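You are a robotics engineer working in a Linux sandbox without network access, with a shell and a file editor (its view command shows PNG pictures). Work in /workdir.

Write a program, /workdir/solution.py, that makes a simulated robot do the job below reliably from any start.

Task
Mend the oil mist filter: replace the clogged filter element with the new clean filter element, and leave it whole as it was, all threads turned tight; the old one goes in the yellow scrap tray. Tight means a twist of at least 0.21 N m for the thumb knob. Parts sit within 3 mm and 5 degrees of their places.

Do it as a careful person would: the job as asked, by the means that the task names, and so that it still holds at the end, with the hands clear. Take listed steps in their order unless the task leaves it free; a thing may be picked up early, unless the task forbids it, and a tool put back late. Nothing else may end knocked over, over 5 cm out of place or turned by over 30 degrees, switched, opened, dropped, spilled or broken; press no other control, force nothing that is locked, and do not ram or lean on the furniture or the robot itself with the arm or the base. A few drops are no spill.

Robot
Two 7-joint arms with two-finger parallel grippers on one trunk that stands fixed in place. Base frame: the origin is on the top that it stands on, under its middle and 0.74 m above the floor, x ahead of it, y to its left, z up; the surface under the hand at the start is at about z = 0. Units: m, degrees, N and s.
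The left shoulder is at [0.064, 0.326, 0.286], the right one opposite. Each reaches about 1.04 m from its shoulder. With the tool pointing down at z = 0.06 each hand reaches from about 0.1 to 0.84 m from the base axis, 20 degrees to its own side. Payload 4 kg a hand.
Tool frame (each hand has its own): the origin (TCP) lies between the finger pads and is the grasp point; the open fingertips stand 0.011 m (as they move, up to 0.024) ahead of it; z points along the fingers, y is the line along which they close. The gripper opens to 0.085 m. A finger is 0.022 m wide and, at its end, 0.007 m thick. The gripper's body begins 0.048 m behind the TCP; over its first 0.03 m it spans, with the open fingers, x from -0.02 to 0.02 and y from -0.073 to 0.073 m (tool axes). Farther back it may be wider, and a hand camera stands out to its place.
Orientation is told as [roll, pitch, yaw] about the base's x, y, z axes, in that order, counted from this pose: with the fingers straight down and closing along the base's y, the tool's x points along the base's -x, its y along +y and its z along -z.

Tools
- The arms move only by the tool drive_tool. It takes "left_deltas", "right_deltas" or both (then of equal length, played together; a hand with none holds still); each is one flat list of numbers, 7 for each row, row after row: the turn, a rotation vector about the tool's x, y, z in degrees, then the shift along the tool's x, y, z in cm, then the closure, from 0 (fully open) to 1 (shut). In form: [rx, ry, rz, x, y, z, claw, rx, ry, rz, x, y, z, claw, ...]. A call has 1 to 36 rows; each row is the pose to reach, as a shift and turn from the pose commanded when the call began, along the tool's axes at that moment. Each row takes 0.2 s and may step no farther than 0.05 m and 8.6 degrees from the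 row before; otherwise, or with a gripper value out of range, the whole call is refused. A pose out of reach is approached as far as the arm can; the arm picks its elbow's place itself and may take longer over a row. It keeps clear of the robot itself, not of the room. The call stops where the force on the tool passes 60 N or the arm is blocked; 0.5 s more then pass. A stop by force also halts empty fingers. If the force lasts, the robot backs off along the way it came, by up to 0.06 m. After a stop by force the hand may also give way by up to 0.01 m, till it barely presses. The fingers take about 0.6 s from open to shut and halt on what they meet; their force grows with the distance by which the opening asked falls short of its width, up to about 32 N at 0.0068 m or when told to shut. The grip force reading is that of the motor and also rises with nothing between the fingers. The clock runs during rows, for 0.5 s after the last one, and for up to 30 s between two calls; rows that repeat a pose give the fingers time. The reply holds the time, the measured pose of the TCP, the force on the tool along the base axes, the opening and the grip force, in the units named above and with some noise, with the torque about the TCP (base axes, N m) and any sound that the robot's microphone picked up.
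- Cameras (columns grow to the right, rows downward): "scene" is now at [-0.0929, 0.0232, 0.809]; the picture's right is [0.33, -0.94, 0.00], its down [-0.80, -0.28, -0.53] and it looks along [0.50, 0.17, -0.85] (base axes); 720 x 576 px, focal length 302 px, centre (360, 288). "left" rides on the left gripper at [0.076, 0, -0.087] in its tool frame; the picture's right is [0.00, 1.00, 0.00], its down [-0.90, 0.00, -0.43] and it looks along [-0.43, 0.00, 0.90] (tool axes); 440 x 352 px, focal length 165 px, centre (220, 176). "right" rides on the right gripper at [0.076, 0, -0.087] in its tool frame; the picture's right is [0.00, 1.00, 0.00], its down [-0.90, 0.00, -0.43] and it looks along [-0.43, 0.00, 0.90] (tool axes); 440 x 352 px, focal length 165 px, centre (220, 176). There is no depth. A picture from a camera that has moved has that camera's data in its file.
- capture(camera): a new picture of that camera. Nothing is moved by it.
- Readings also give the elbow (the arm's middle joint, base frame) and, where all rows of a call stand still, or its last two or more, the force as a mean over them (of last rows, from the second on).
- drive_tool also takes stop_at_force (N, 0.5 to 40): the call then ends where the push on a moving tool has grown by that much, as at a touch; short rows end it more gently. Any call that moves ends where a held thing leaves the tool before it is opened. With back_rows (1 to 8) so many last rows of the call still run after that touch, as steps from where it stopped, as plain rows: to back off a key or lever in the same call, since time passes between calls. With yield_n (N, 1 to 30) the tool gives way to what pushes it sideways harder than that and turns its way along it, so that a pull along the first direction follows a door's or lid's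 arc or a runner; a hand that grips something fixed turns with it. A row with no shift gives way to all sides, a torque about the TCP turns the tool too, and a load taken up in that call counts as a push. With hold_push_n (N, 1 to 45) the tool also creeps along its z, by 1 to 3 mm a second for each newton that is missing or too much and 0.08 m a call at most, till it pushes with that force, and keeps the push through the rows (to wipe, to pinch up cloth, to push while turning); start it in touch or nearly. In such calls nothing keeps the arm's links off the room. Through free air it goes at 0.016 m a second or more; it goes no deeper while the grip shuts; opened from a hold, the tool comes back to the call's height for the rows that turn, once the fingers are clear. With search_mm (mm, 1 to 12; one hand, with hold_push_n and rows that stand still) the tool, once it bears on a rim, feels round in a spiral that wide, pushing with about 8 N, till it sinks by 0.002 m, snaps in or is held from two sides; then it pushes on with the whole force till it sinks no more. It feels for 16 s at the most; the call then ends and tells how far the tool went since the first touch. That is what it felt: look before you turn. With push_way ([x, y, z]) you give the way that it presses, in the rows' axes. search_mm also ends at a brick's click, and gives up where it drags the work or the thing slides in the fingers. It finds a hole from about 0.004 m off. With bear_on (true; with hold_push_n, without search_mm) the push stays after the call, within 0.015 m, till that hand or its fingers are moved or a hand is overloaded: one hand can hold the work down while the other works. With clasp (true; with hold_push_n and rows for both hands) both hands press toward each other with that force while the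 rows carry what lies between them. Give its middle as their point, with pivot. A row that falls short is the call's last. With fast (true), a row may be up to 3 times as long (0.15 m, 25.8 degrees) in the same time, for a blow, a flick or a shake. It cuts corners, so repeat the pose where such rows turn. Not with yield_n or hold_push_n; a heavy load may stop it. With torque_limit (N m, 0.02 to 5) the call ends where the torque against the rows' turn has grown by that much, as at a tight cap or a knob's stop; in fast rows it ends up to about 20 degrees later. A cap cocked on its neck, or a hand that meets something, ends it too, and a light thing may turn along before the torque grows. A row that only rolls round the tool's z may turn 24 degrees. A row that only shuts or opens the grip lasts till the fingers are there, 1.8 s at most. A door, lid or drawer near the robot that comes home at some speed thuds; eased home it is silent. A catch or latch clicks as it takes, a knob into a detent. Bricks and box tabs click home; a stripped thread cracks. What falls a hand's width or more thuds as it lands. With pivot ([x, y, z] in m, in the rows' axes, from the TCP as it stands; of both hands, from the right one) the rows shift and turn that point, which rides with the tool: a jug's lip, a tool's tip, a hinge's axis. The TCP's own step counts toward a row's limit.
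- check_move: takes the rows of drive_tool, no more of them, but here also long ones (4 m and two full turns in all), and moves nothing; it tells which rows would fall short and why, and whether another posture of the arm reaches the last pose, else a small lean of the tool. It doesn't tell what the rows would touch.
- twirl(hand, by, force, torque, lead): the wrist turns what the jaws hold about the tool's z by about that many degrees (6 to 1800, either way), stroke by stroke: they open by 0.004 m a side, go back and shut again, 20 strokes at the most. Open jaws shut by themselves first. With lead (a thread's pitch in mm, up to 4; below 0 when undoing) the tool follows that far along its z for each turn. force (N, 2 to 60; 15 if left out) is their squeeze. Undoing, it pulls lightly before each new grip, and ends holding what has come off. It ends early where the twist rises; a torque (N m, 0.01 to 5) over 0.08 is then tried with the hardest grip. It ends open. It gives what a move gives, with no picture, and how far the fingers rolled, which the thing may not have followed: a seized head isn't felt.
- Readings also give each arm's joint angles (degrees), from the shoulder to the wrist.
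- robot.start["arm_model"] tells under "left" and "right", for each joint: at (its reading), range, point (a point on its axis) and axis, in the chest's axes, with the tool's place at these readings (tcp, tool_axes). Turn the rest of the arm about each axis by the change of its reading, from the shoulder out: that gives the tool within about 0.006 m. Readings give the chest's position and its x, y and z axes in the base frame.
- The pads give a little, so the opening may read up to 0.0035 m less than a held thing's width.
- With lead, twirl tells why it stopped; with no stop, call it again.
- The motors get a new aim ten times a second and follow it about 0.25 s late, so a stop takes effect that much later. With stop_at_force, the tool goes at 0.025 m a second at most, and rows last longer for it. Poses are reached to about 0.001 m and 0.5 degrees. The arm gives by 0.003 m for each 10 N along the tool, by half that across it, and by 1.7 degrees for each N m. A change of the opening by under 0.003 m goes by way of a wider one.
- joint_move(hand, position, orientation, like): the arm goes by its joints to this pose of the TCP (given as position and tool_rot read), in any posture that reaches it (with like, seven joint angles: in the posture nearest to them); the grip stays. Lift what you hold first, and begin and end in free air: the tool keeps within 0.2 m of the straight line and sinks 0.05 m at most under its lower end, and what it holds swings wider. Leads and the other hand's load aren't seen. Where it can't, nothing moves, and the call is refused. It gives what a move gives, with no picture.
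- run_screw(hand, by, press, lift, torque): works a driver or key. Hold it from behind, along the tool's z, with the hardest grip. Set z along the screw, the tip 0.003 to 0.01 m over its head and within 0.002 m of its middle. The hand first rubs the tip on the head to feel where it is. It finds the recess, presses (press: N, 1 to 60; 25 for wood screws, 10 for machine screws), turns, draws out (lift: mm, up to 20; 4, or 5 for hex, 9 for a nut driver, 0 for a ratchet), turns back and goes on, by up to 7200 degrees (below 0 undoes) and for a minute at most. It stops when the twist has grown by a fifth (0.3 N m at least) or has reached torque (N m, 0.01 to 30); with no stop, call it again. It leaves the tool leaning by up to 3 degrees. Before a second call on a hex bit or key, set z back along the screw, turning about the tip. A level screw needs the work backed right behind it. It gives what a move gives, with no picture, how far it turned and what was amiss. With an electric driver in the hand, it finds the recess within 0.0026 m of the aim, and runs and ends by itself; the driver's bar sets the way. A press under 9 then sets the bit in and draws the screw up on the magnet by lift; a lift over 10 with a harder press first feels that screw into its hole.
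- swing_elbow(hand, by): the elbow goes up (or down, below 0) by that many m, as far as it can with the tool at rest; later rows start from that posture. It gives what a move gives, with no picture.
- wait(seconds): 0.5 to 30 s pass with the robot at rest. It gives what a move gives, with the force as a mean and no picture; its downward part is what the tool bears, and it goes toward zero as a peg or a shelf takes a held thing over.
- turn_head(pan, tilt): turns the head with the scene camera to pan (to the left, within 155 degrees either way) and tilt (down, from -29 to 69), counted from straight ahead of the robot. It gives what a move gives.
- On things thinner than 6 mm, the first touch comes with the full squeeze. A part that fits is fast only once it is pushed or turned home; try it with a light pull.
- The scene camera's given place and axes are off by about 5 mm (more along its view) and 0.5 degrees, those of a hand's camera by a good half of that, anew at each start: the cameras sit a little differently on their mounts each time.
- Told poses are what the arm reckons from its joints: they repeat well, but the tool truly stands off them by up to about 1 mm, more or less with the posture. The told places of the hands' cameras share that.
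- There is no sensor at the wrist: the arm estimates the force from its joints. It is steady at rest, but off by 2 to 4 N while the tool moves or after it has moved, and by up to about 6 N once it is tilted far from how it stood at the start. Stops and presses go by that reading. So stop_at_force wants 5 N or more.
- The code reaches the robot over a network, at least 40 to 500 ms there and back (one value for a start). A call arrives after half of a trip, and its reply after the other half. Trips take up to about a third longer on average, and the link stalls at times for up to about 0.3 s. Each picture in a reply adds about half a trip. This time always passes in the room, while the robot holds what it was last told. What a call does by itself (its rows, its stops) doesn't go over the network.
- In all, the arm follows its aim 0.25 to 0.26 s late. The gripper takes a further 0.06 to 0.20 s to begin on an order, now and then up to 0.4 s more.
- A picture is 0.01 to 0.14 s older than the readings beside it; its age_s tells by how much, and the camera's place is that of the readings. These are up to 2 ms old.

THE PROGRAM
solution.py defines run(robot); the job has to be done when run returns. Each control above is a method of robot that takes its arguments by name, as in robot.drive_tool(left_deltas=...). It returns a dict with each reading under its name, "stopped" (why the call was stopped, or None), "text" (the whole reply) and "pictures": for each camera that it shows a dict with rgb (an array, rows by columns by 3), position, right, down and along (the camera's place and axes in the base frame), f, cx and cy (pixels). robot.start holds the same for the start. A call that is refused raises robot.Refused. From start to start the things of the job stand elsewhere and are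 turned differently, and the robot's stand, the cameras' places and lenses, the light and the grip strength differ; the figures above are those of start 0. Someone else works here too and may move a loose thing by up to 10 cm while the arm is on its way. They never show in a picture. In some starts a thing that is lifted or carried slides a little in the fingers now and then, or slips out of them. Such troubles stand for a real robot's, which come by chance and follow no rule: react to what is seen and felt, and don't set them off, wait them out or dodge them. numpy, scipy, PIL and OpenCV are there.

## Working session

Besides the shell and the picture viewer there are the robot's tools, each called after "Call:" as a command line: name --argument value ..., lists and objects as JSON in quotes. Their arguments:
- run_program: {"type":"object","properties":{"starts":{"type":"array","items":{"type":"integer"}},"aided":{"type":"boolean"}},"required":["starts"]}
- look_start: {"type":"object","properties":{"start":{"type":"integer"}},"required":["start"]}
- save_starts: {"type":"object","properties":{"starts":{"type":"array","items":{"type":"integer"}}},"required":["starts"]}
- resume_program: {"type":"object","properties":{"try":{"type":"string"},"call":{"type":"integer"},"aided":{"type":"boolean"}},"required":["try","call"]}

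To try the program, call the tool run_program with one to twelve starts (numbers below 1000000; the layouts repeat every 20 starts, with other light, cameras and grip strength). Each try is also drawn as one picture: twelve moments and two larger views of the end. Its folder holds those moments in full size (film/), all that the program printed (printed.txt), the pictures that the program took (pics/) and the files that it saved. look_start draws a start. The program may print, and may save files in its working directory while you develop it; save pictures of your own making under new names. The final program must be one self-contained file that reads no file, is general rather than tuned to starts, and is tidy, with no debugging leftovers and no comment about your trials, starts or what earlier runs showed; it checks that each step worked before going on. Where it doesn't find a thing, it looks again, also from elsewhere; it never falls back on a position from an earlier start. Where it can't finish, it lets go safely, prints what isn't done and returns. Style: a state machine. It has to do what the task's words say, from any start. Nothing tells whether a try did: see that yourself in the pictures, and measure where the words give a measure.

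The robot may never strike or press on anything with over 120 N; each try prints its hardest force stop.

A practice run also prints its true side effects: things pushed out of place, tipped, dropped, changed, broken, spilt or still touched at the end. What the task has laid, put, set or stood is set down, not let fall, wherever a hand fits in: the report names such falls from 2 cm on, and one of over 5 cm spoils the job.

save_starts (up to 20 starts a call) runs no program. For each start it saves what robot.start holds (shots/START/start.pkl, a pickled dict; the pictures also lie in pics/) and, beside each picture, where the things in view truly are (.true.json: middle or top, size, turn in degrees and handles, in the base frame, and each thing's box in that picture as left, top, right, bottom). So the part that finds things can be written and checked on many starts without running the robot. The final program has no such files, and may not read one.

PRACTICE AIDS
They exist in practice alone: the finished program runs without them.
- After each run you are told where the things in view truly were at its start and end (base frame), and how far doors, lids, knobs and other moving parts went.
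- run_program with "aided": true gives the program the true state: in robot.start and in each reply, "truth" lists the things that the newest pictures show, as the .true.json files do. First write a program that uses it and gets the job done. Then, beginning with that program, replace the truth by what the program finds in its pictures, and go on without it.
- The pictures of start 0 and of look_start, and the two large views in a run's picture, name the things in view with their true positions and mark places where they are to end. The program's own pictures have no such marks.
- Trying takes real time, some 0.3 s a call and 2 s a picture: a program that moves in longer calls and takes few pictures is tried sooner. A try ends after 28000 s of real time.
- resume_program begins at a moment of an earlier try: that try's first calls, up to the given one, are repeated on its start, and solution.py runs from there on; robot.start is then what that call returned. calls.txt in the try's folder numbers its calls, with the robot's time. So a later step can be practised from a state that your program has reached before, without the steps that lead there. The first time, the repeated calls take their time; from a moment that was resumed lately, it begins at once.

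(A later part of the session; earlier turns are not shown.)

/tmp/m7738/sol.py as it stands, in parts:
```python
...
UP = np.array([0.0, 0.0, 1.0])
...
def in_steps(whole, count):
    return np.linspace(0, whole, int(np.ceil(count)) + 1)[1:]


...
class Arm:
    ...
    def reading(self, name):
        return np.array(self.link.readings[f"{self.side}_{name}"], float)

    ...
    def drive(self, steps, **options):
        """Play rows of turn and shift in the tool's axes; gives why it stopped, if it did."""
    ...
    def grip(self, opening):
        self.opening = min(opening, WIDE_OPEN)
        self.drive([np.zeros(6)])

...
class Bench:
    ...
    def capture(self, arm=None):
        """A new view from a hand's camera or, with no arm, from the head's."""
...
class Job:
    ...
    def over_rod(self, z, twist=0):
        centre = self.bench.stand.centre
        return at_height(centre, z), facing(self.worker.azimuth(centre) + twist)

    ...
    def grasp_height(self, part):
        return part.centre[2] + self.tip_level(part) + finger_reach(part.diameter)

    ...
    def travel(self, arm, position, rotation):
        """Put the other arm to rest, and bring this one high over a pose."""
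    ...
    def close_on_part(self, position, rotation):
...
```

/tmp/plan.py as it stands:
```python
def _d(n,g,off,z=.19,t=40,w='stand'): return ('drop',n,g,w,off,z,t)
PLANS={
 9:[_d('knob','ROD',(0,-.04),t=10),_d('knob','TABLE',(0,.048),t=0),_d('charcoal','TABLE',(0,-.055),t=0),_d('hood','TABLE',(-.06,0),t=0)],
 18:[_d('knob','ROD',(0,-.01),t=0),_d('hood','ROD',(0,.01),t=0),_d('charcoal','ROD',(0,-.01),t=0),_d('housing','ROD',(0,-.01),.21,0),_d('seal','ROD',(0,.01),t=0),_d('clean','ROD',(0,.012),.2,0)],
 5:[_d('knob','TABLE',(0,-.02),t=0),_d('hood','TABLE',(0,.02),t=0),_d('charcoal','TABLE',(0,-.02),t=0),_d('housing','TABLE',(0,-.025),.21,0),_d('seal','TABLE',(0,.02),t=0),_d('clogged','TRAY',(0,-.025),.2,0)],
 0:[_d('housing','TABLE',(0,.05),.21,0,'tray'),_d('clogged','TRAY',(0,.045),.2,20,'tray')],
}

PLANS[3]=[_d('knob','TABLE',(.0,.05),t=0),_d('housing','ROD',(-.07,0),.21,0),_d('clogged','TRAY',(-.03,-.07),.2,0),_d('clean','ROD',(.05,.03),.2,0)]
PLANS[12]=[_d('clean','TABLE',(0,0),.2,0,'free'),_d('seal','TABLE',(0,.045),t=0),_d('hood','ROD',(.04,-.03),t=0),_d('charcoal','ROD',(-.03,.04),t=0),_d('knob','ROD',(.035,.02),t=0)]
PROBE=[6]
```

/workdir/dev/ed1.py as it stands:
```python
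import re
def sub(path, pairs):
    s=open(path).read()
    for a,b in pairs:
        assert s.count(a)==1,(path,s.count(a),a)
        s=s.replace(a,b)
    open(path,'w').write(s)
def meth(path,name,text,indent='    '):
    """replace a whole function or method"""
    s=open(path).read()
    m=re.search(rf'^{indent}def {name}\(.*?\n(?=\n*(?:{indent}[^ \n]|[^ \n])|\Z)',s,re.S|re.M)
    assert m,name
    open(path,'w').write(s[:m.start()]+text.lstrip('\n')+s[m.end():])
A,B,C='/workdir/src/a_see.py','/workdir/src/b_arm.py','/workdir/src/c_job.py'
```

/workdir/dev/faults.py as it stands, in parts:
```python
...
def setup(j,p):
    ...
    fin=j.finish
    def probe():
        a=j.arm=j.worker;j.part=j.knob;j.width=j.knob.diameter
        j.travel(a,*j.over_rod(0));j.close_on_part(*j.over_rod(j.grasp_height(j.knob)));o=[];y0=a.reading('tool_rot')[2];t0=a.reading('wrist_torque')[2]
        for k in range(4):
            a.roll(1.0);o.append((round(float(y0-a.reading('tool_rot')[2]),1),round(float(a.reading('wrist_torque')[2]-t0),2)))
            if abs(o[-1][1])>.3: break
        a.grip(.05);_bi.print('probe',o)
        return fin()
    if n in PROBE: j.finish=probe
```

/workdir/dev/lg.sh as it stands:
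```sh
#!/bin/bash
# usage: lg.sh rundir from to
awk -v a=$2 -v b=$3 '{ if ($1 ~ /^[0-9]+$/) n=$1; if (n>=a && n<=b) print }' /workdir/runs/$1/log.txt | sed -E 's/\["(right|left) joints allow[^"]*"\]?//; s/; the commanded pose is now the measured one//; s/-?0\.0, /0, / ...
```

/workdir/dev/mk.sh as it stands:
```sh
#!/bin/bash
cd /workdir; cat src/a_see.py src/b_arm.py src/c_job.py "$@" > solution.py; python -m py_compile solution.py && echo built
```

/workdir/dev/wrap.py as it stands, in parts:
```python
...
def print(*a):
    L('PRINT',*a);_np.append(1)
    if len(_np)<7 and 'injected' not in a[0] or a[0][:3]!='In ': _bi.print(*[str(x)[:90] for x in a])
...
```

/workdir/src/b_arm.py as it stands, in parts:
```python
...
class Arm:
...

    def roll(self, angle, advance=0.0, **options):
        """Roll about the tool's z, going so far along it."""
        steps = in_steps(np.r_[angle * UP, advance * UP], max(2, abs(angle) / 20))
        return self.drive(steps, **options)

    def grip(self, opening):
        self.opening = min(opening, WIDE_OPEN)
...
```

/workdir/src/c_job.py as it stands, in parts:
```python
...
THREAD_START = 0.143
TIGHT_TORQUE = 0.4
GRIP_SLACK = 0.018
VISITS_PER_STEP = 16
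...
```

Call:
resume_program --try "015_start106" --call 310 --aided true

```text
start 106: the program ran to its end; ended at 690 s after 49 calls; force stops 0; side effects: none; picture: runs/023_start106/film.png
truly, at the start (base frame, m): filter stand middle [0.343, 0.25, 0.073], turned -95.0 degrees; clean filter element middle [0.332, 0.448, 0.028], turned 12.0 degrees; filter housing middle [0.343, 0.25, 0.078], turned -95.0 degrees; charcoal disc middle [0.343, 0.25, 0.124], turned -95.0 degrees; vent hood middle [0.343, 0.25, 0.131], turned -95.0 degrees; thumb knob middle [0.343, 0.25, 0.146], turned -95.0 degrees; scrap tray top [0.372, -0.064, 0.004], turned -121.0 degrees; yellow scrap tray middle [0.372, -0.064, 0.015], turned -121.0 degrees; spares board middle [0.308, 0.56, 0.008], turned -83.0 degrees; filter leaflet middle [0.586, 0.305, 0.133], turned -93.0 degrees
truly, at the end (base frame, m): filter stand middle [0.342, 0.252, 0.073], turned -96.0 degrees; filter housing middle [0.342, 0.252, 0.078], turned -96.0 degrees; vent hood middle [0.342, 0.251, 0.131], turned 67.0 degrees; thumb knob middle [0.342, 0.252, 0.147], turned 159.0 degrees; clogged filter element middle [0.375, -0.069, 0.032], turned -120.0 degrees; filter leaflet middle [0.586, 0.305, 0.133], turned -93.0 degrees; spares board middle [0.308, 0.56, 0.008], turned -83.0 degrees; yellow scrap tray middle [0.372, -0.064, 0.015], turned -121.0 degrees
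start [0.3425 0.2529 0.1652] [ 0.2  0.4 -2.3] 0.0435 [  53.  -44. -105.]  knob 97.0 stand [0.343, 0.251] -95.0
stroke [0.3411 0.2523 0.1648] [-3.1 -5.1  0.3] 0.0316 [  54.  -44. -105.]  knob -153.0 stand [0.343, 0.251] -95.0
stroke [0.3408 0.2528 0.1641] [-4.5 -2.1 -0.8] 0.0297 [  55.  -46. -104.]  knob -40.0 stand [0.343, 0.251] -95.0
stroke [0.341  0.2523 0.1635] [-3.  -4.5  1.9] 0.0316 [  52.  -43. -105.]  knob 70.0 stand [0.343, 0.251] -95.0
stroke [0.3401 0.2536 0.163 ] [-4.5 -1.6  1.2] 0.0297 [  52.  -43. -105.]  knob -175.0 stand [0.342, 0.251] -96.0
stroke [0.3403 0.2531 0.1618] [-2.2 -3.  -0.5] 0.0316 [  52.  -43. -105.]  knob -65.0 stand [0.342, 0.251] -96.0
stroke [0.3404 0.2531 0.1613] [-1.4 -3.   0.8] 0.0297 [  52.  -43. -105.]  knob 50.0 stand [0.342, 0.251] -96.0
stroke [0.34   0.2538 0.1608] [-2.6  0.7  1.5] 0.0316 [  52.  -43. -105.]  knob 160.0 stand [0.342, 0.252] -96.0
13 -250 [ 0.0026 -0.0008 -0.0005]
13 250 [-0.0011  0.0008 -0.0002]
26 -250 [-0.0002  0.     -0.0008]
26 250 [ 0.      0.0002 -0.0001]
```

```bash
cd /workdir; python - <<'E'
import sys;sys.path.insert(0,'dev')
from ed1 import *
meth(B,'roll','''
    def roll(self, angle, advance=0.0, **options):
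        """Roll about the tool's z, going so far along it; more slowly with the fingers shut."""
        count = max(2, abs(angle) / (20 if self.opening else 12))
        return self.drive(in_steps(np.r_[angle * UP, advance * UP], count), **options)
''')
sub(C,[("TIGHT_TORQUE = 0.4\n","TIGHT_TORQUE = 0.45  # well over the 0.21 N m asked for, as the torque is only estimated\n")])
s=open('dev/faults.py').read()
s=s[:s.index("    def probe():")]+'''    def probe():
        a=j.arm=j.worker;j.part=j.knob;j.width=j.knob.diameter
        def ky(): p.capture(camera=a.side);return p.T['thumb knob']['yaw']
        j.travel(a,*j.over_rod(0));tw=(ky()-a.reading('tool_rot')[2])%45-22.5
        j.close_on_part(*j.over_rod(j.grasp_height(j.knob),tw));o=[];k0=ky()
        for k in range(3):
            y0=a.reading('tool_rot')[2];a.roll(2.0);o.append((round(float((y0-a.reading('tool_rot')[2]+180)%360-180),1),float(a.reading('wrist_torque')[2]),int((k0-ky()+180)%360-180)))
        w=a.reading('gripper_force');a.grip(.05);_bi.print('probe',o,w)
        return fin()
    if n in PROBE: j.finish=probe
'''
open('dev/faults.py','w').write(s)
E
cp /tmp/plan.py dev/plan016.py; echo "
PROBE=list(range(20))" > /tmp/plan.py; dev/mk.sh dev/wrap.py dev/faults.py /tmp/plan.py
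```

```text
built
```

Call:
run_program --starts '[92,93,94,95,96,97,98,99,86,81,82,89]' --aided true

```text
start 92: the program ran to its end; ended at 872 s after 418 calls; force stops 0; side effects: none; picture: runs/024_start92/film.png
truly, at the start (base frame, m): filter stand middle [0.212, 0.084, 0.073], turned -75.0 degrees; clean filter element middle [0.269, 0.48, 0.028], turned 170.0 degrees; filter housing middle [0.212, 0.084, 0.078], turned -75.0 degrees; vent hood middle [0.212, 0.084, 0.131], turned -75.0 degrees; thumb knob middle [0.212, 0.084, 0.146], turned -75.0 degrees; scrap tray top [0.278, -0.143, 0.004], turned -94.0 degrees; yellow scrap tray middle [0.278, -0.143, 0.015], turned -94.0 degrees; filter leaflet middle [0.575, 0.114, 0.133], turned -89.0 degrees; spares board middle [0.248, 0.362, 0.008], turned -84.0 degrees
truly, at the end (base frame, m): filter stand middle [0.212, 0.084, 0.073], turned -75.0 degrees; clean filter element middle [0.212, 0.084, 0.074], turned 116.0 degrees; seal disc middle [0.211, 0.084, 0.107], turned 57.0 degrees; filter housing middle [0.212, 0.084, 0.078], turned -73.0 degrees; charcoal disc middle [0.213, 0.085, 0.124], turned -74.0 degrees; vent hood middle [0.212, 0.084, 0.131], turned -64.0 degrees; thumb knob middle [0.212, 0.084, 0.146], turned -151.0 degrees; clogged filter element middle [0.276, -0.148, 0.032], turned -104.0 degrees; scrap tray top [0.278, -0.143, 0.004], turned -94.0 degrees; yellow scrap tray middle [0.278, -0.143, 0.015], turned -94.0 degrees; spares board middle [0.248, 0.362, 0.008], turned -84.0 degrees; filter leaflet middle [0.575, 0.114, 0.133], turned -89.0 degrees
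In grasp: the seal disc is not in the fingers
probe [(1.3, 0.65, 1), (2.0, 0.85, 3), (2.0, 0.65, 4)] 30.5
The filter is whole and tight, with the clean element; the old one is in the tray.
418 calls 995 s: survey calibrate search study S approach unscrew lift set_down | S S S S S M approach grasp recover study agl set_down M M M M agl mount tighten check_seat | approach | finish

start 93: the program ran to its end; ended at 690 s after 355 calls; force stops 0; side effects: none; picture: runs/024_start93/film.png
truly, at the start (base frame, m): filter stand middle [0.371, 0.191, 0.073], turned -100.0 degrees; clean filter element middle [0.234, 0.323, 0.028], turned -13.0 degrees; filter housing middle [0.371, 0.191, 0.078], turned -100.0 degrees; charcoal disc middle [0.371, 0.191, 0.124], turned -100.0 degrees; vent hood middle [0.371, 0.191, 0.131], turned -100.0 degrees; thumb knob middle [0.371, 0.191, 0.146], turned -100.0 degrees; scrap tray top [0.343, -0.156, 0.004], turned -69.0 degrees; yellow scrap tray middle [0.343, -0.156, 0.015], turned -69.0 degrees; filter leaflet middle [0.604, 0.087, 0.133], turned -97.0 degrees; spares board middle [0.335, 0.42, 0.008], turned -94.0 degrees
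truly, at the end (base frame, m): filter stand middle [0.371, 0.191, 0.073], turned -100.0 degrees; clean filter element middle [0.372, 0.191, 0.074], turned -22.0 degrees; filter housing middle [0.372, 0.191, 0.078], turned -100.0 degrees; vent hood middle [0.372, 0.19, 0.131], turned -101.0 degrees; thumb knob middle [0.371, 0.191, 0.146], turned 171.0 degrees; clogged filter element middle [0.348, -0.159, 0.032], turned -129.0 degrees; scrap tray top [0.343, -0.156, 0.004], turned -69.0 degrees; yellow scrap tray middle [0.343, -0.156, 0.015], turned -69.0 degrees; spares board middle [0.335, 0.42, 0.008], turned -94.0 degrees; filter leaflet middle [0.604, 0.087, 0.133], turned -97.0 degrees
In set_down: a part left the fingers
probe [(1.0, 0.61, 1), (1.9, 0.41, 2), (1.8, 0.48, 4)] 32.8
The filter is whole and tight, with the clean element; the old one is in the tray.
355 calls 828 s: survey calibrate search study approach | approach unscrew lift set_down | S agl set_down recover study approach | S S S M M M M M agl mount tighten check_seat | approach | finish

start 94: the program ran to its end; ended at 923 s after 447 calls; force stops 0; side effects: none; picture: runs/024_start94/film.png
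truly, at the start (base frame, m): filter stand middle [0.221, 0.312, 0.073], turned -153.0 degrees; clean filter element middle [0.243, 0.559, 0.043], turned 55.0 degrees; filter housing middle [0.221, 0.312, 0.078], turned -153.0 degrees; charcoal disc middle [0.221, 0.312, 0.124], turned -153.0 degrees; vent hood middle [0.221, 0.312, 0.131], turned -153.0 degrees; thumb knob middle [0.221, 0.312, 0.146], turned -153.0 degrees; scrap tray top [0.272, -0.025, 0.004], turned -80.0 degrees; yellow scrap tray middle [0.272, -0.025, 0.015], turned -80.0 degrees; filter leaflet middle [0.499, 0.257, 0.133], turned -81.0 degrees; spares board middle [0.275, 0.535, 0.008], turned -85.0 degrees
truly, at the end (base frame, m): filter stand middle [0.221, 0.312, 0.073], turned -153.0 degrees; clean filter element middle [0.221, 0.313, 0.074], turned -39.0 degrees; filter housing middle [0.221, 0.313, 0.078], turned -167.0 degrees; charcoal disc middle [0.221, 0.312, 0.124], turned -8.0 degrees; vent hood middle [0.222, 0.312, 0.131], turned -30.0 degrees; thumb knob middle [0.221, 0.312, 0.146], turned 164.0 degrees; clogged filter element middle [0.269, -0.029, 0.032], turned -172.0 degrees; scrap tray top [0.272, -0.025, 0.004], turned -80.0 degrees; spares board middle [0.275, 0.535, 0.008], turned -85.0 degrees; yellow scrap tray middle [0.272, -0.025, 0.015], turned -80.0 degrees
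probe [(0.9, 0.52, 0), (1.9, 0.54, 2), (2.0, 0.54, 3)] 32.9
The filter is whole and tight, with the clean element; the old one is in the tray.
447 calls 1117 s: survey calibrate search study S approach unscrew lift set_down | S S S S S M M agl mount check_seat study M M M agl mount tighten check_seat | approach | finish

start 95: the program ran to its end; ended at 504 s after 223 calls; force stops 0; side effects: none; picture: runs/024_start95/film.png
truly, at the start (base frame, m): filter stand middle [0.333, 0.059, 0.073], turned -6.0 degrees; clean filter element middle [0.239, 0.196, 0.028], turned 157.0 degrees; filter housing middle [0.333, 0.059, 0.078], turned -6.0 degrees; charcoal disc middle [0.333, 0.059, 0.124], turned -6.0 degrees; vent hood middle [0.333, 0.059, 0.131], turned -6.0 degrees; thumb knob middle [0.333, 0.059, 0.146], turned -6.0 degrees; scrap tray top [0.367, -0.19, 0.004], turned -101.0 degrees; yellow scrap tray middle [0.367, -0.19, 0.015], turned -101.0 degrees; filter leaflet middle [0.597, 0.115, 0.133], turned -91.0 degrees; spares board middle [0.318, 0.381, 0.008], turned -128.0 degrees
truly, at the end (base frame, m): filter stand middle [0.333, 0.059, 0.073], turned -6.0 degrees; clean filter element middle [0.239, 0.196, 0.028], turned 157.0 degrees; filter housing middle [0.333, 0.059, 0.078], turned -6.0 degrees; charcoal disc middle [0.333, 0.059, 0.124], turned -6.0 degrees; vent hood middle [0.333, 0.059, 0.131], turned -6.0 degrees; thumb knob middle [0.333, 0.059, 0.146], turned -6.0 degrees; scrap tray top [0.367, -0.19, 0.004], turned -101.0 degrees; yellow scrap tray middle [0.367, -0.19, 0.015], turned -101.0 degrees; spares board middle [0.318, 0.381, 0.008], turned -128.0 degrees
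In study: this was tried too often
Not done: stand the clean filter element on the table; stand the thumb knob on the table; 
223 calls 378 s: survey calibrate search study approach study approach study approach study approach study approach study approach study approach study approach study approach study approach study approach study approach study approach study approach study approach study approach give_up

start 96: the program ran to its end; ended at 749 s after 382 calls; force stops 0; side effects: none; picture: runs/024_start96/film.png
truly, at the start (base frame, m): filter stand middle [0.244, 0.15, 0.073], turned -144.0 degrees; clean filter element middle [0.389, 0.388, 0.028], turned 95.0 degrees; filter housing middle [0.244, 0.15, 0.078], turned -144.0 degrees; vent hood middle [0.244, 0.15, 0.131], turned -144.0 degrees; thumb knob middle [0.244, 0.15, 0.146], turned -144.0 degrees; scrap tray top [0.348, -0.09, 0.004], turned -114.0 degrees; spares board middle [0.331, 0.512, 0.008], turned -84.0 degrees; yellow scrap tray middle [0.348, -0.09, 0.015], turned -114.0 degrees; filter leaflet middle [0.617, 0.189, 0.133], turned -88.0 degrees
truly, at the end (base frame, m): filter stand middle [0.245, 0.15, 0.073], turned -146.0 degrees; clean filter element middle [0.246, 0.15, 0.074], turned 62.0 degrees; filter housing middle [0.246, 0.149, 0.078], turned -146.0 degrees; vent hood middle [0.246, 0.15, 0.131], turned -146.0 degrees; thumb knob middle [0.245, 0.15, 0.146], turned 119.0 degrees; clogged filter element middle [0.35, -0.082, 0.032], turned -173.0 degrees; scrap tray top [0.348, -0.09, 0.004], turned -114.0 degrees; spares board middle [0.331, 0.512, 0.008], turned -84.0 degrees; yellow scrap tray middle [0.348, -0.09, 0.015], turned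 -114.0 degrees
probe [(1.3, 0.34, 1), (1.7, 0.31, 3), (2.1, 0.46, 5)] 42.1
The filter is whole and tight, with the clean element; the old one is in the tray.
382 calls 896 s: survey calibrate search study S approach unscrew lift set_down | S S S S S M M M M M agl mount tighten check_seat | approach | finish

start 97: the program ran to its end; ended at 758 s after 372 calls; force stops 0; side effects: none; picture: runs/024_start97/film.png
truly, at the start (base frame, m): filter stand middle [0.227, 0.169, 0.073], turned -109.0 degrees; clean filter element middle [0.231, 0.392, 0.028], turned 3.0 degrees; filter housing middle [0.227, 0.169, 0.078], turned -109.0 degrees; charcoal disc middle [0.227, 0.169, 0.124], turned -109.0 degrees; vent hood middle [0.227, 0.169, 0.131], turned -109.0 degrees; thumb knob middle [0.227, 0.169, 0.146], turned -109.0 degrees; scrap tray top [0.254, -0.082, 0.004], turned -90.0 degrees; filter leaflet middle [0.558, 0.235, 0.133], turned -93.0 degrees; yellow scrap tray middle [0.254, -0.082, 0.015], turned -90.0 degrees; spares board middle [0.27, 0.507, 0.008], turned -96.0 degrees
truly, at the end (base frame, m): filter stand middle [0.227, 0.169, 0.073], turned -109.0 degrees; clean filter element middle [0.227, 0.17, 0.074], turned 71.0 degrees; filter housing middle [0.226, 0.17, 0.078], turned -109.0 degrees; charcoal disc middle [0.227, 0.17, 0.124], turned -107.0 degrees; vent hood middle [0.228, 0.169, 0.131], turned -109.0 degrees; thumb knob middle [0.227, 0.169, 0.146], turned 167.0 degrees; clogged filter element middle [0.261, -0.086, 0.032], turned -130.0 degrees; scrap tray top [0.254, -0.082, 0.004], turned -90.0 degrees; spares board middle [0.27, 0.507, 0.008], turned -96.0 degrees; yellow scrap tray middle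 [0.254, -0.082, 0.015], turned -90.0 degrees
probe [(1.3, 0.56, 1), (2.0, 0.6, 2), (1.9, 0.28, 4)] 39.6
The filter is whole and tight, with the clean element; the old one is in the tray.
372 calls 867 s: survey calibrate search study approach study approach | approach unscrew lift set_down | S S S S S M M M M M agl mount tighten check_seat | approach | finish

start 98: the program ran to its end; ended at 725 s after 366 calls; force stops 0; side effects: none; picture: runs/024_start98/film.png
truly, at the start (base frame, m): filter stand middle [0.36, 0.225, 0.073], turned -52.0 degrees; clean filter element middle [0.388, 0.391, 0.043], turned -115.0 degrees; filter housing middle [0.36, 0.225, 0.078], turned -52.0 degrees; charcoal disc middle [0.36, 0.225, 0.124], turned -52.0 degrees; vent hood middle [0.36, 0.225, 0.131], turned -52.0 degrees; thumb knob middle [0.36, 0.225, 0.146], turned -52.0 degrees; scrap tray top [0.309, -0.087, 0.004], turned -101.0 degrees; spares board middle [0.365, 0.429, 0.008], turned -71.0 degrees; filter leaflet middle [0.589, 0.178, 0.133], turned -93.0 degrees; yellow scrap tray middle [0.309, -0.087, 0.015], turned -101.0 degrees
truly, at the end (base frame, m): filter stand middle [0.36, 0.225, 0.073], turned -52.0 degrees; clean filter element middle [0.361, 0.225, 0.074], turned 176.0 degrees; filter housing middle [0.36, 0.225, 0.078], turned -52.0 degrees; vent hood middle [0.361, 0.225, 0.131], turned -56.0 degrees; thumb knob middle [0.36, 0.225, 0.146], turned -138.0 degrees; clogged filter element middle [0.313, -0.093, 0.032], turned -70.0 degrees; scrap tray top [0.309, -0.087, 0.004], turned -101.0 degrees; yellow scrap tray middle [0.309, -0.087, 0.015], turned -101.0 degrees; spares board middle [0.365, 0.429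, 0.008], turned -71.0 degrees
probe [(1.5, 0.37, 1), (1.8, 0.36, 3), (2.1, 0.16, 5)] 37.6
The filter is whole and tight, with the clean element; the old one is in the tray.
366 calls 821 s: survey calibrate search study S approach unscrew lift set_down | S S S S S M M M M M agl mount tighten check_seat | approach | finish

start 99: the program ran to its end; ended at 796 s after 365 calls; force stops 0; side effects: none; picture: runs/024_start99/film.png
truly, at the start (base frame, m): filter stand middle [0.246, 0.081, 0.073], turned -91.0 degrees; clean filter element middle [0.278, 0.375, 0.043], turned 128.0 degrees; filter housing middle [0.246, 0.081, 0.078], turned -91.0 degrees; charcoal disc middle [0.246, 0.081, 0.124], turned -91.0 degrees; vent hood middle [0.246, 0.081, 0.131], turned -91.0 degrees; thumb knob middle [0.246, 0.081, 0.146], turned -91.0 degrees; scrap tray top [0.292, -0.176, 0.004], turned -86.0 degrees; filter leaflet middle [0.532, 0.139, 0.133], turned -85.0 degrees; yellow scrap tray middle [0.292, -0.176, 0.015], turned -86.0 degrees; spares board middle [0.25, 0.406, 0.008], turned -90.0 degrees
truly, at the end (base frame, m): filter stand middle [0.246, 0.081, 0.073], turned -91.0 degrees; clean filter element middle [0.246, 0.081, 0.074], turned 120.0 degrees; filter housing middle [0.246, 0.08, 0.078], turned -92.0 degrees; charcoal disc middle [0.246, 0.08, 0.124], turned -61.0 degrees; vent hood middle [0.247, 0.081, 0.131], turned -111.0 degrees; thumb knob middle [0.246, 0.081, 0.146], turned -175.0 degrees; clogged filter element middle [0.292, -0.172, 0.032], turned -122.0 degrees; scrap tray top [0.292, -0.176, 0.004], turned -86.0 degrees; yellow scrap tray middle [0.292, -0.176, 0.015], turned -86.0 degrees;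 spares board middle [0.25, 0.406, 0.008], turned -90.0 degrees; filter leaflet middle [0.532, 0.139, 0.133], turned -85.0 degrees
probe [(1.3, 0.4, 1), (2.0, 0.29, 3), (2.2, 0.45, 5)] 39.6
The filter is whole and tight, with the clean element; the old one is in the tray.
365 calls 888 s: survey calibrate search study S approach unscrew lift set_down | S S S S S M M M M M agl mount tighten check_seat | approach | finish

start 86: the program ran to its end; ended at 783 s after 374 calls; force stops 0; side effects: none; picture: runs/024_start86/film.png
truly, at the start (base frame, m): filter stand middle [0.343, 0.25, 0.073], turned -95.0 degrees; clean filter element middle [0.332, 0.448, 0.028], turned 12.0 degrees; filter housing middle [0.343, 0.25, 0.078], turned -95.0 degrees; charcoal disc middle [0.343, 0.25, 0.124], turned -95.0 degrees; vent hood middle [0.343, 0.25, 0.131], turned -95.0 degrees; thumb knob middle [0.343, 0.25, 0.146], turned -95.0 degrees; scrap tray top [0.372, -0.064, 0.004], turned -121.0 degrees; yellow scrap tray middle [0.372, -0.064, 0.015], turned -121.0 degrees; filter leaflet middle [0.586, 0.305, 0.133], turned -93.0 degrees; spares board middle [0.308, 0.56, 0.008], turned -83.0 degrees
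truly, at the end (base frame, m): filter stand middle [0.343, 0.251, 0.073], turned -95.0 degrees; clean filter element middle [0.343, 0.25, 0.074], turned -44.0 degrees; filter housing middle [0.342, 0.251, 0.078], turned -95.0 degrees; charcoal disc middle [0.343, 0.251, 0.124], turned -95.0 degrees; vent hood middle [0.343, 0.25, 0.131], turned -95.0 degrees; thumb knob middle [0.343, 0.251, 0.146], turned -173.0 degrees; clogged filter element middle [0.376, -0.068, 0.032], turned -120.0 degrees; scrap tray top [0.372, -0.064, 0.004], turned -121.0 degrees; spares board middle [0.308, 0.56, 0.008], turned -83.0 degrees; yellow scrap tray middle [0.372, -0.064, 0.015], turned -121.0 degrees
probe [(1.3, 0.41, 1), (2.0, 0.2, 3), (1.9, 0.19, 4)] 31.4
The filter is whole and tight, with the clean element; the old one is in the tray.
374 calls 905 s: survey calibrate search study S approach unscrew lift set_down | S S S S S M M M M M agl mount tighten check_seat | approach | finish

start 81: the program ran to its end; ended at 776 s after 387 calls; force stops 0; side effects: none; picture: runs/024_start81/film.png
truly, at the start (base frame, m): filter stand middle [0.246, 0.137, 0.073], turned -144.0 degrees; clean filter element middle [0.376, 0.346, 0.02], turned -107.0 degrees; filter housing middle [0.246, 0.137, 0.078], turned -144.0 degrees; vent hood middle [0.246, 0.137, 0.131], turned -144.0 degrees; thumb knob middle [0.246, 0.137, 0.146], turned -144.0 degrees; scrap tray top [0.322, -0.096, 0.004], turned -117.0 degrees; yellow scrap tray middle [0.322, -0.096, 0.015], turned -117.0 degrees; filter leaflet middle [0.569, 0.182, 0.133], turned -92.0 degrees; spares board middle [0.277, 0.402, 0.008], turned -102.0 degrees
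truly, at the end (base frame, m): filter stand middle [0.247, 0.137, 0.073], turned -145.0 degrees; clean filter element middle [0.247, 0.137, 0.074], turned -7.0 degrees; filter housing middle [0.247, 0.136, 0.078], turned -145.0 degrees; vent hood middle [0.247, 0.137, 0.131], turned -146.0 degrees; thumb knob middle [0.247, 0.137, 0.146], turned 126.0 degrees; clogged filter element middle [0.329, -0.101, 0.032], turned -172.0 degrees; scrap tray top [0.322, -0.096, 0.004], turned -117.0 degrees; yellow scrap tray middle [0.322, -0.096, 0.015], turned -117.0 degrees; spares board middle [0.277, 0.402, 0.008], turned -102.0 degrees
probe [(1.1, 0.62, 0), (2.3, 0.38, 2), (2.1, 0.18, 3)] 38.2
The filter is whole and tight, with the clean element; the old one is in the tray.
387 calls 915 s: survey calibrate search study agl turn_up set_down | approach unscrew lift set_down | S S S S S M M M M M agl mount tighten check_seat | approach | finish

start 82: the program ran to its end; ended at 990 s after 429 calls; force stops 0; side effects: none; picture: runs/024_start82/film.png
truly, at the start (base frame, m): filter stand middle [0.194, 0.116, 0.073], turned -62.0 degrees; clean filter element middle [0.299, 0.448, 0.043], turned -43.0 degrees; filter housing middle [0.194, 0.116, 0.078], turned -62.0 degrees; vent hood middle [0.194, 0.116, 0.131], turned -62.0 degrees; thumb knob middle [0.194, 0.116, 0.146], turned -62.0 degrees; scrap tray top [0.342, -0.137, 0.004], turned -101.0 degrees; filter leaflet middle [0.582, 0.078, 0.133], turned -90.0 degrees; yellow scrap tray middle [0.342, -0.137, 0.015], turned -101.0 degrees; spares board middle [0.339, 0.399, 0.008], turned -102.0 degrees
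truly, at the end (base frame, m): filter stand middle [0.194, 0.116, 0.073], turned -62.0 degrees; clean filter element middle [0.195, 0.117, 0.074], turned -93.0 degrees; filter housing middle [0.194, 0.117, 0.078], turned -61.0 degrees; vent hood middle [0.195, 0.116, 0.131], turned -62.0 degrees; thumb knob middle [0.194, 0.116, 0.146], turned -143.0 degrees; clogged filter element middle [0.336, -0.128, 0.032], turned -99.0 degrees; scrap tray top [0.342, -0.137, 0.004], turned -101.0 degrees; yellow scrap tray middle [0.342, -0.137, 0.015], turned -101.0 degrees; spares board middle [0.339, 0.399, 0.008], turned -102.0 degrees; filter leaflet middle [0.582, 0.078, 0.133], turned -90.0 degrees
probe [(1.1, 0.46, 1), (1.9, 0.46, 2), (2.0, 0.51, 4)] 31.2
The filter is whole and tight, with the clean element; the old one is in the tray.
429 calls 1106 s: survey calibrate search study S approach unscrew lift set_down | S S S S S agl mount set_down agl mount set_down M M M M M agl mount tighten check_seat | approach | finish

start 89: the program ran to its end; ended at 741 s after 356 calls; force stops 0; side effects: none; picture: runs/024_start89/film.png
truly, at the start (base frame, m): filter stand middle [0.206, 0.034, 0.073], turned -69.0 degrees; clean filter element middle [0.15, 0.24, 0.028], turned -142.0 degrees; filter housing middle [0.206, 0.034, 0.078], turned -69.0 degrees; vent hood middle [0.206, 0.034, 0.131], turned -69.0 degrees; thumb knob middle [0.206, 0.034, 0.146], turned -69.0 degrees; scrap tray top [0.213, -0.165, 0.004], turned -91.0 degrees; filter leaflet middle [0.521, 0.077, 0.133], turned -90.0 degrees; spares board middle [0.274, 0.393, 0.008], turned -117.0 degrees; yellow scrap tray middle [0.213, -0.165, 0.015], turned -91.0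 degrees
truly, at the end (base frame, m): filter stand middle [0.207, 0.035, 0.073], turned -70.0 degrees; clean filter element middle [0.207, 0.034, 0.074], turned -37.0 degrees; filter housing middle [0.207, 0.035, 0.078], turned -70.0 degrees; charcoal disc middle [0.208, 0.035, 0.124], turned -68.0 degrees; vent hood middle [0.207, 0.035, 0.131], turned -69.0 degrees; thumb knob middle [0.207, 0.035, 0.146], turned -177.0 degrees; clogged filter element middle [0.23, -0.147, 0.032], turned -90.0 degrees; scrap tray top [0.213, -0.165, 0.004], turned -91.0 degrees; yellow scrap tray middle [0.213, -0.165, 0.015], turned -91.0 degrees; spares board middle [0.274, 0.393, 0.008], turned -117.0 degrees; filter leaflet middle [0.521, 0.077, 0.133], turned -90.0 degrees
probe [(1.6, 0.26, 1), (1.9, 0.5, 3), (1.9, 0.39, 5)] 40.5
The filter is whole and tight, with the clean element; the old one is in the tray.
356 calls 878 s: survey calibrate search study approach | approach unscrew lift set_down | S S S S S M M M M M agl mount tighten check_seat | approach | finish
```

```bash
cd /workdir; dev/lg.sh 024_start95 14 62 170 | grep -v "R drive\|L drive"; for s in 96 81 89; do grep -o "^[0-9]* .*stand \[[^]]*\] -\?[0-9.]*$" runs/024_start$s/log.txt | sed -E 's/ +capture.*stand//' | uniq -f1 | paste -s; grep twirl runs/024_start$s/log.txt | cut -c1-5; done
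```

```text
14 capture right true [0.239,0.196,0.028] [0,0.056] tilt 0 yaw 157.0 stand [0.333,0.059] -6.0
16 capture right true [0.239,0.196,0.028] [0,0.056] tilt 0 yaw 157.0 stand [0.333,0.059] -6.0
== SEARCH clean filter element TABLE None [0. 0. 1.] stand [0.3327 0.0586 0. ] hold None rt 38
18 R swing by=0.3 -> t 49 [0.332,0.0591,0.19] [0.1,0,110.5] F [0.8,-1.2,-0.9] Tz -0.06 w 0.0851 j3 21 ['right hand out of reach,approached as far as the arm can: row 1']
21 R turn_ pan=10 tilt=64 -> t 58 [0.3671,-0.241,0.2498] [0.1,0.2,-163.9] F [1.9,-1.6,0.8] Tz 0.02 w 0.0851 j3 14 
22 capture scene true [0.239,0.196,0.028] [0,0.056] tilt 0 yaw 157.0 stand [0.333,0.059] -6.0
== STUDY clean filter element TABLE [0.4293 0.0691 0.0201] [-0.4057 0.914 0. ] stand [0.3327 0.0586 0. ] hold None rt 48
24 capture right true [0.239,0.196,0.028] [0,0.056] tilt 0 yaw 157.0 stand [0.333,0.059] -6.0
26 capture right true [0.239,0.196,0.028] [0,0.056] tilt 0 yaw 157.0 stand [0.333,0.059] -6.0
28 capture right true [0.239,0.196,0.028] [0,0.056] tilt 0 yaw 157.0 stand [0.333,0.059] -6.0
== APPROACH clean filter element TABLE [ 0.5166 -0.0632 0.021 ] [0.0257 0.9997 0. ] stand [0.3327 0.0586 0. ] hold None rt 57
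31 capture right true [0.239,0.196,0.028] [0,0.056] tilt 0 yaw 157.0 stand [0.333,0.059] -6.0
33 capture right true [0.239,0.196,0.028] [0,0.056] tilt 0 yaw 157.0 stand [0.333,0.059] -6.0
== STUDY clean filter element TABLE [0.5177 0.0586 0.021 ] [0.0257 0.9997 0. ] stand [0.3327 0.0586 0. ] hold None rt 66
37 capture right true [0.239,0.196,0.028] [0,0.056] tilt 0 yaw 157.0 stand [0.333,0.059] -6.0
39 capture right true [0.239,0.196,0.028] [0,0.056] tilt 0 yaw 157.0 stand [0.333,0.059] -6.0
41 capture right true [0.239,0.196,0.028] [0,0.056] tilt 0 yaw 157.0 stand [0.333,0.059] -6.0
== APPROACH clean filter element TABLE [0.5205 0.0528 0.021 ] [0.0298 0.9996 0. ] stand [0.3327 0.0586 0. ] hold None rt 79
44 capture right true [0.239,0.196,0.028] [0,0.056] tilt 0 yaw 157.0 stand [0.333,0.059] -6.0
== STUDY clean filter element TABLE [ 0.5154 -0.056 0.021 ] [0.0298 0.9996 0. ] stand [0.3327 0.0586 0. ] hold None rt 85
47 capture right true [0.239,0.196,0.028] [0,0.056] tilt 0 yaw 157.0 stand [0.333,0.059] -6.0
49 capture right true [0.239,0.196,0.028] [0,0.056] tilt 0 yaw 157.0 stand [0.333,0.059] -6.0
51 capture right true [0.239,0.196,0.028] [0,0.056] tilt 0 yaw 157.0 stand [0.333,0.059] -6.0
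== APPROACH clean filter element TABLE [ 0.5173 -0.0664 0.021 ] [0.0232 0.9997 0. ] stand [0.3327 0.0586 0. ] hold None rt 98
54 capture right true [0.239,0.196,0.028] [0,0.056] tilt 0 yaw 157.0 stand [0.333,0.059] -6.0
56 capture right true [0.239,0.196,0.028] [0,0.056] tilt 0 yaw 157.0 stand [0.333,0.059] -6.0
== STUDY clean filter element TABLE [0.5174 0.052 0.021 ] [0.0232 0.9997 0. ] stand [0.3327 0.0586 0. ] hold None rt 109
60 capture right true [0.239,0.196,0.028] [0,0.056] tilt 0 yaw 157.0 stand [0.333,0.059] -6.0
62 capture right true [0.239,0.196,0.028] [0,0.056] tilt 0 yaw 157.0 stand [0.333,0.059] -6.0
6 [0.244, 0.15] -144.0	361 [0.245, 0.15] -146.0
357  
6 [0.246, 0.137] -144.0	381 [0.246, 0.137] -145.0	383 [0.247, 0.137] -145.0
362  
6 [0.206, 0.034] -69.0	350 [0.207, 0.034] -69.0	352 [0.207, 0.035] -69.0
331  
```

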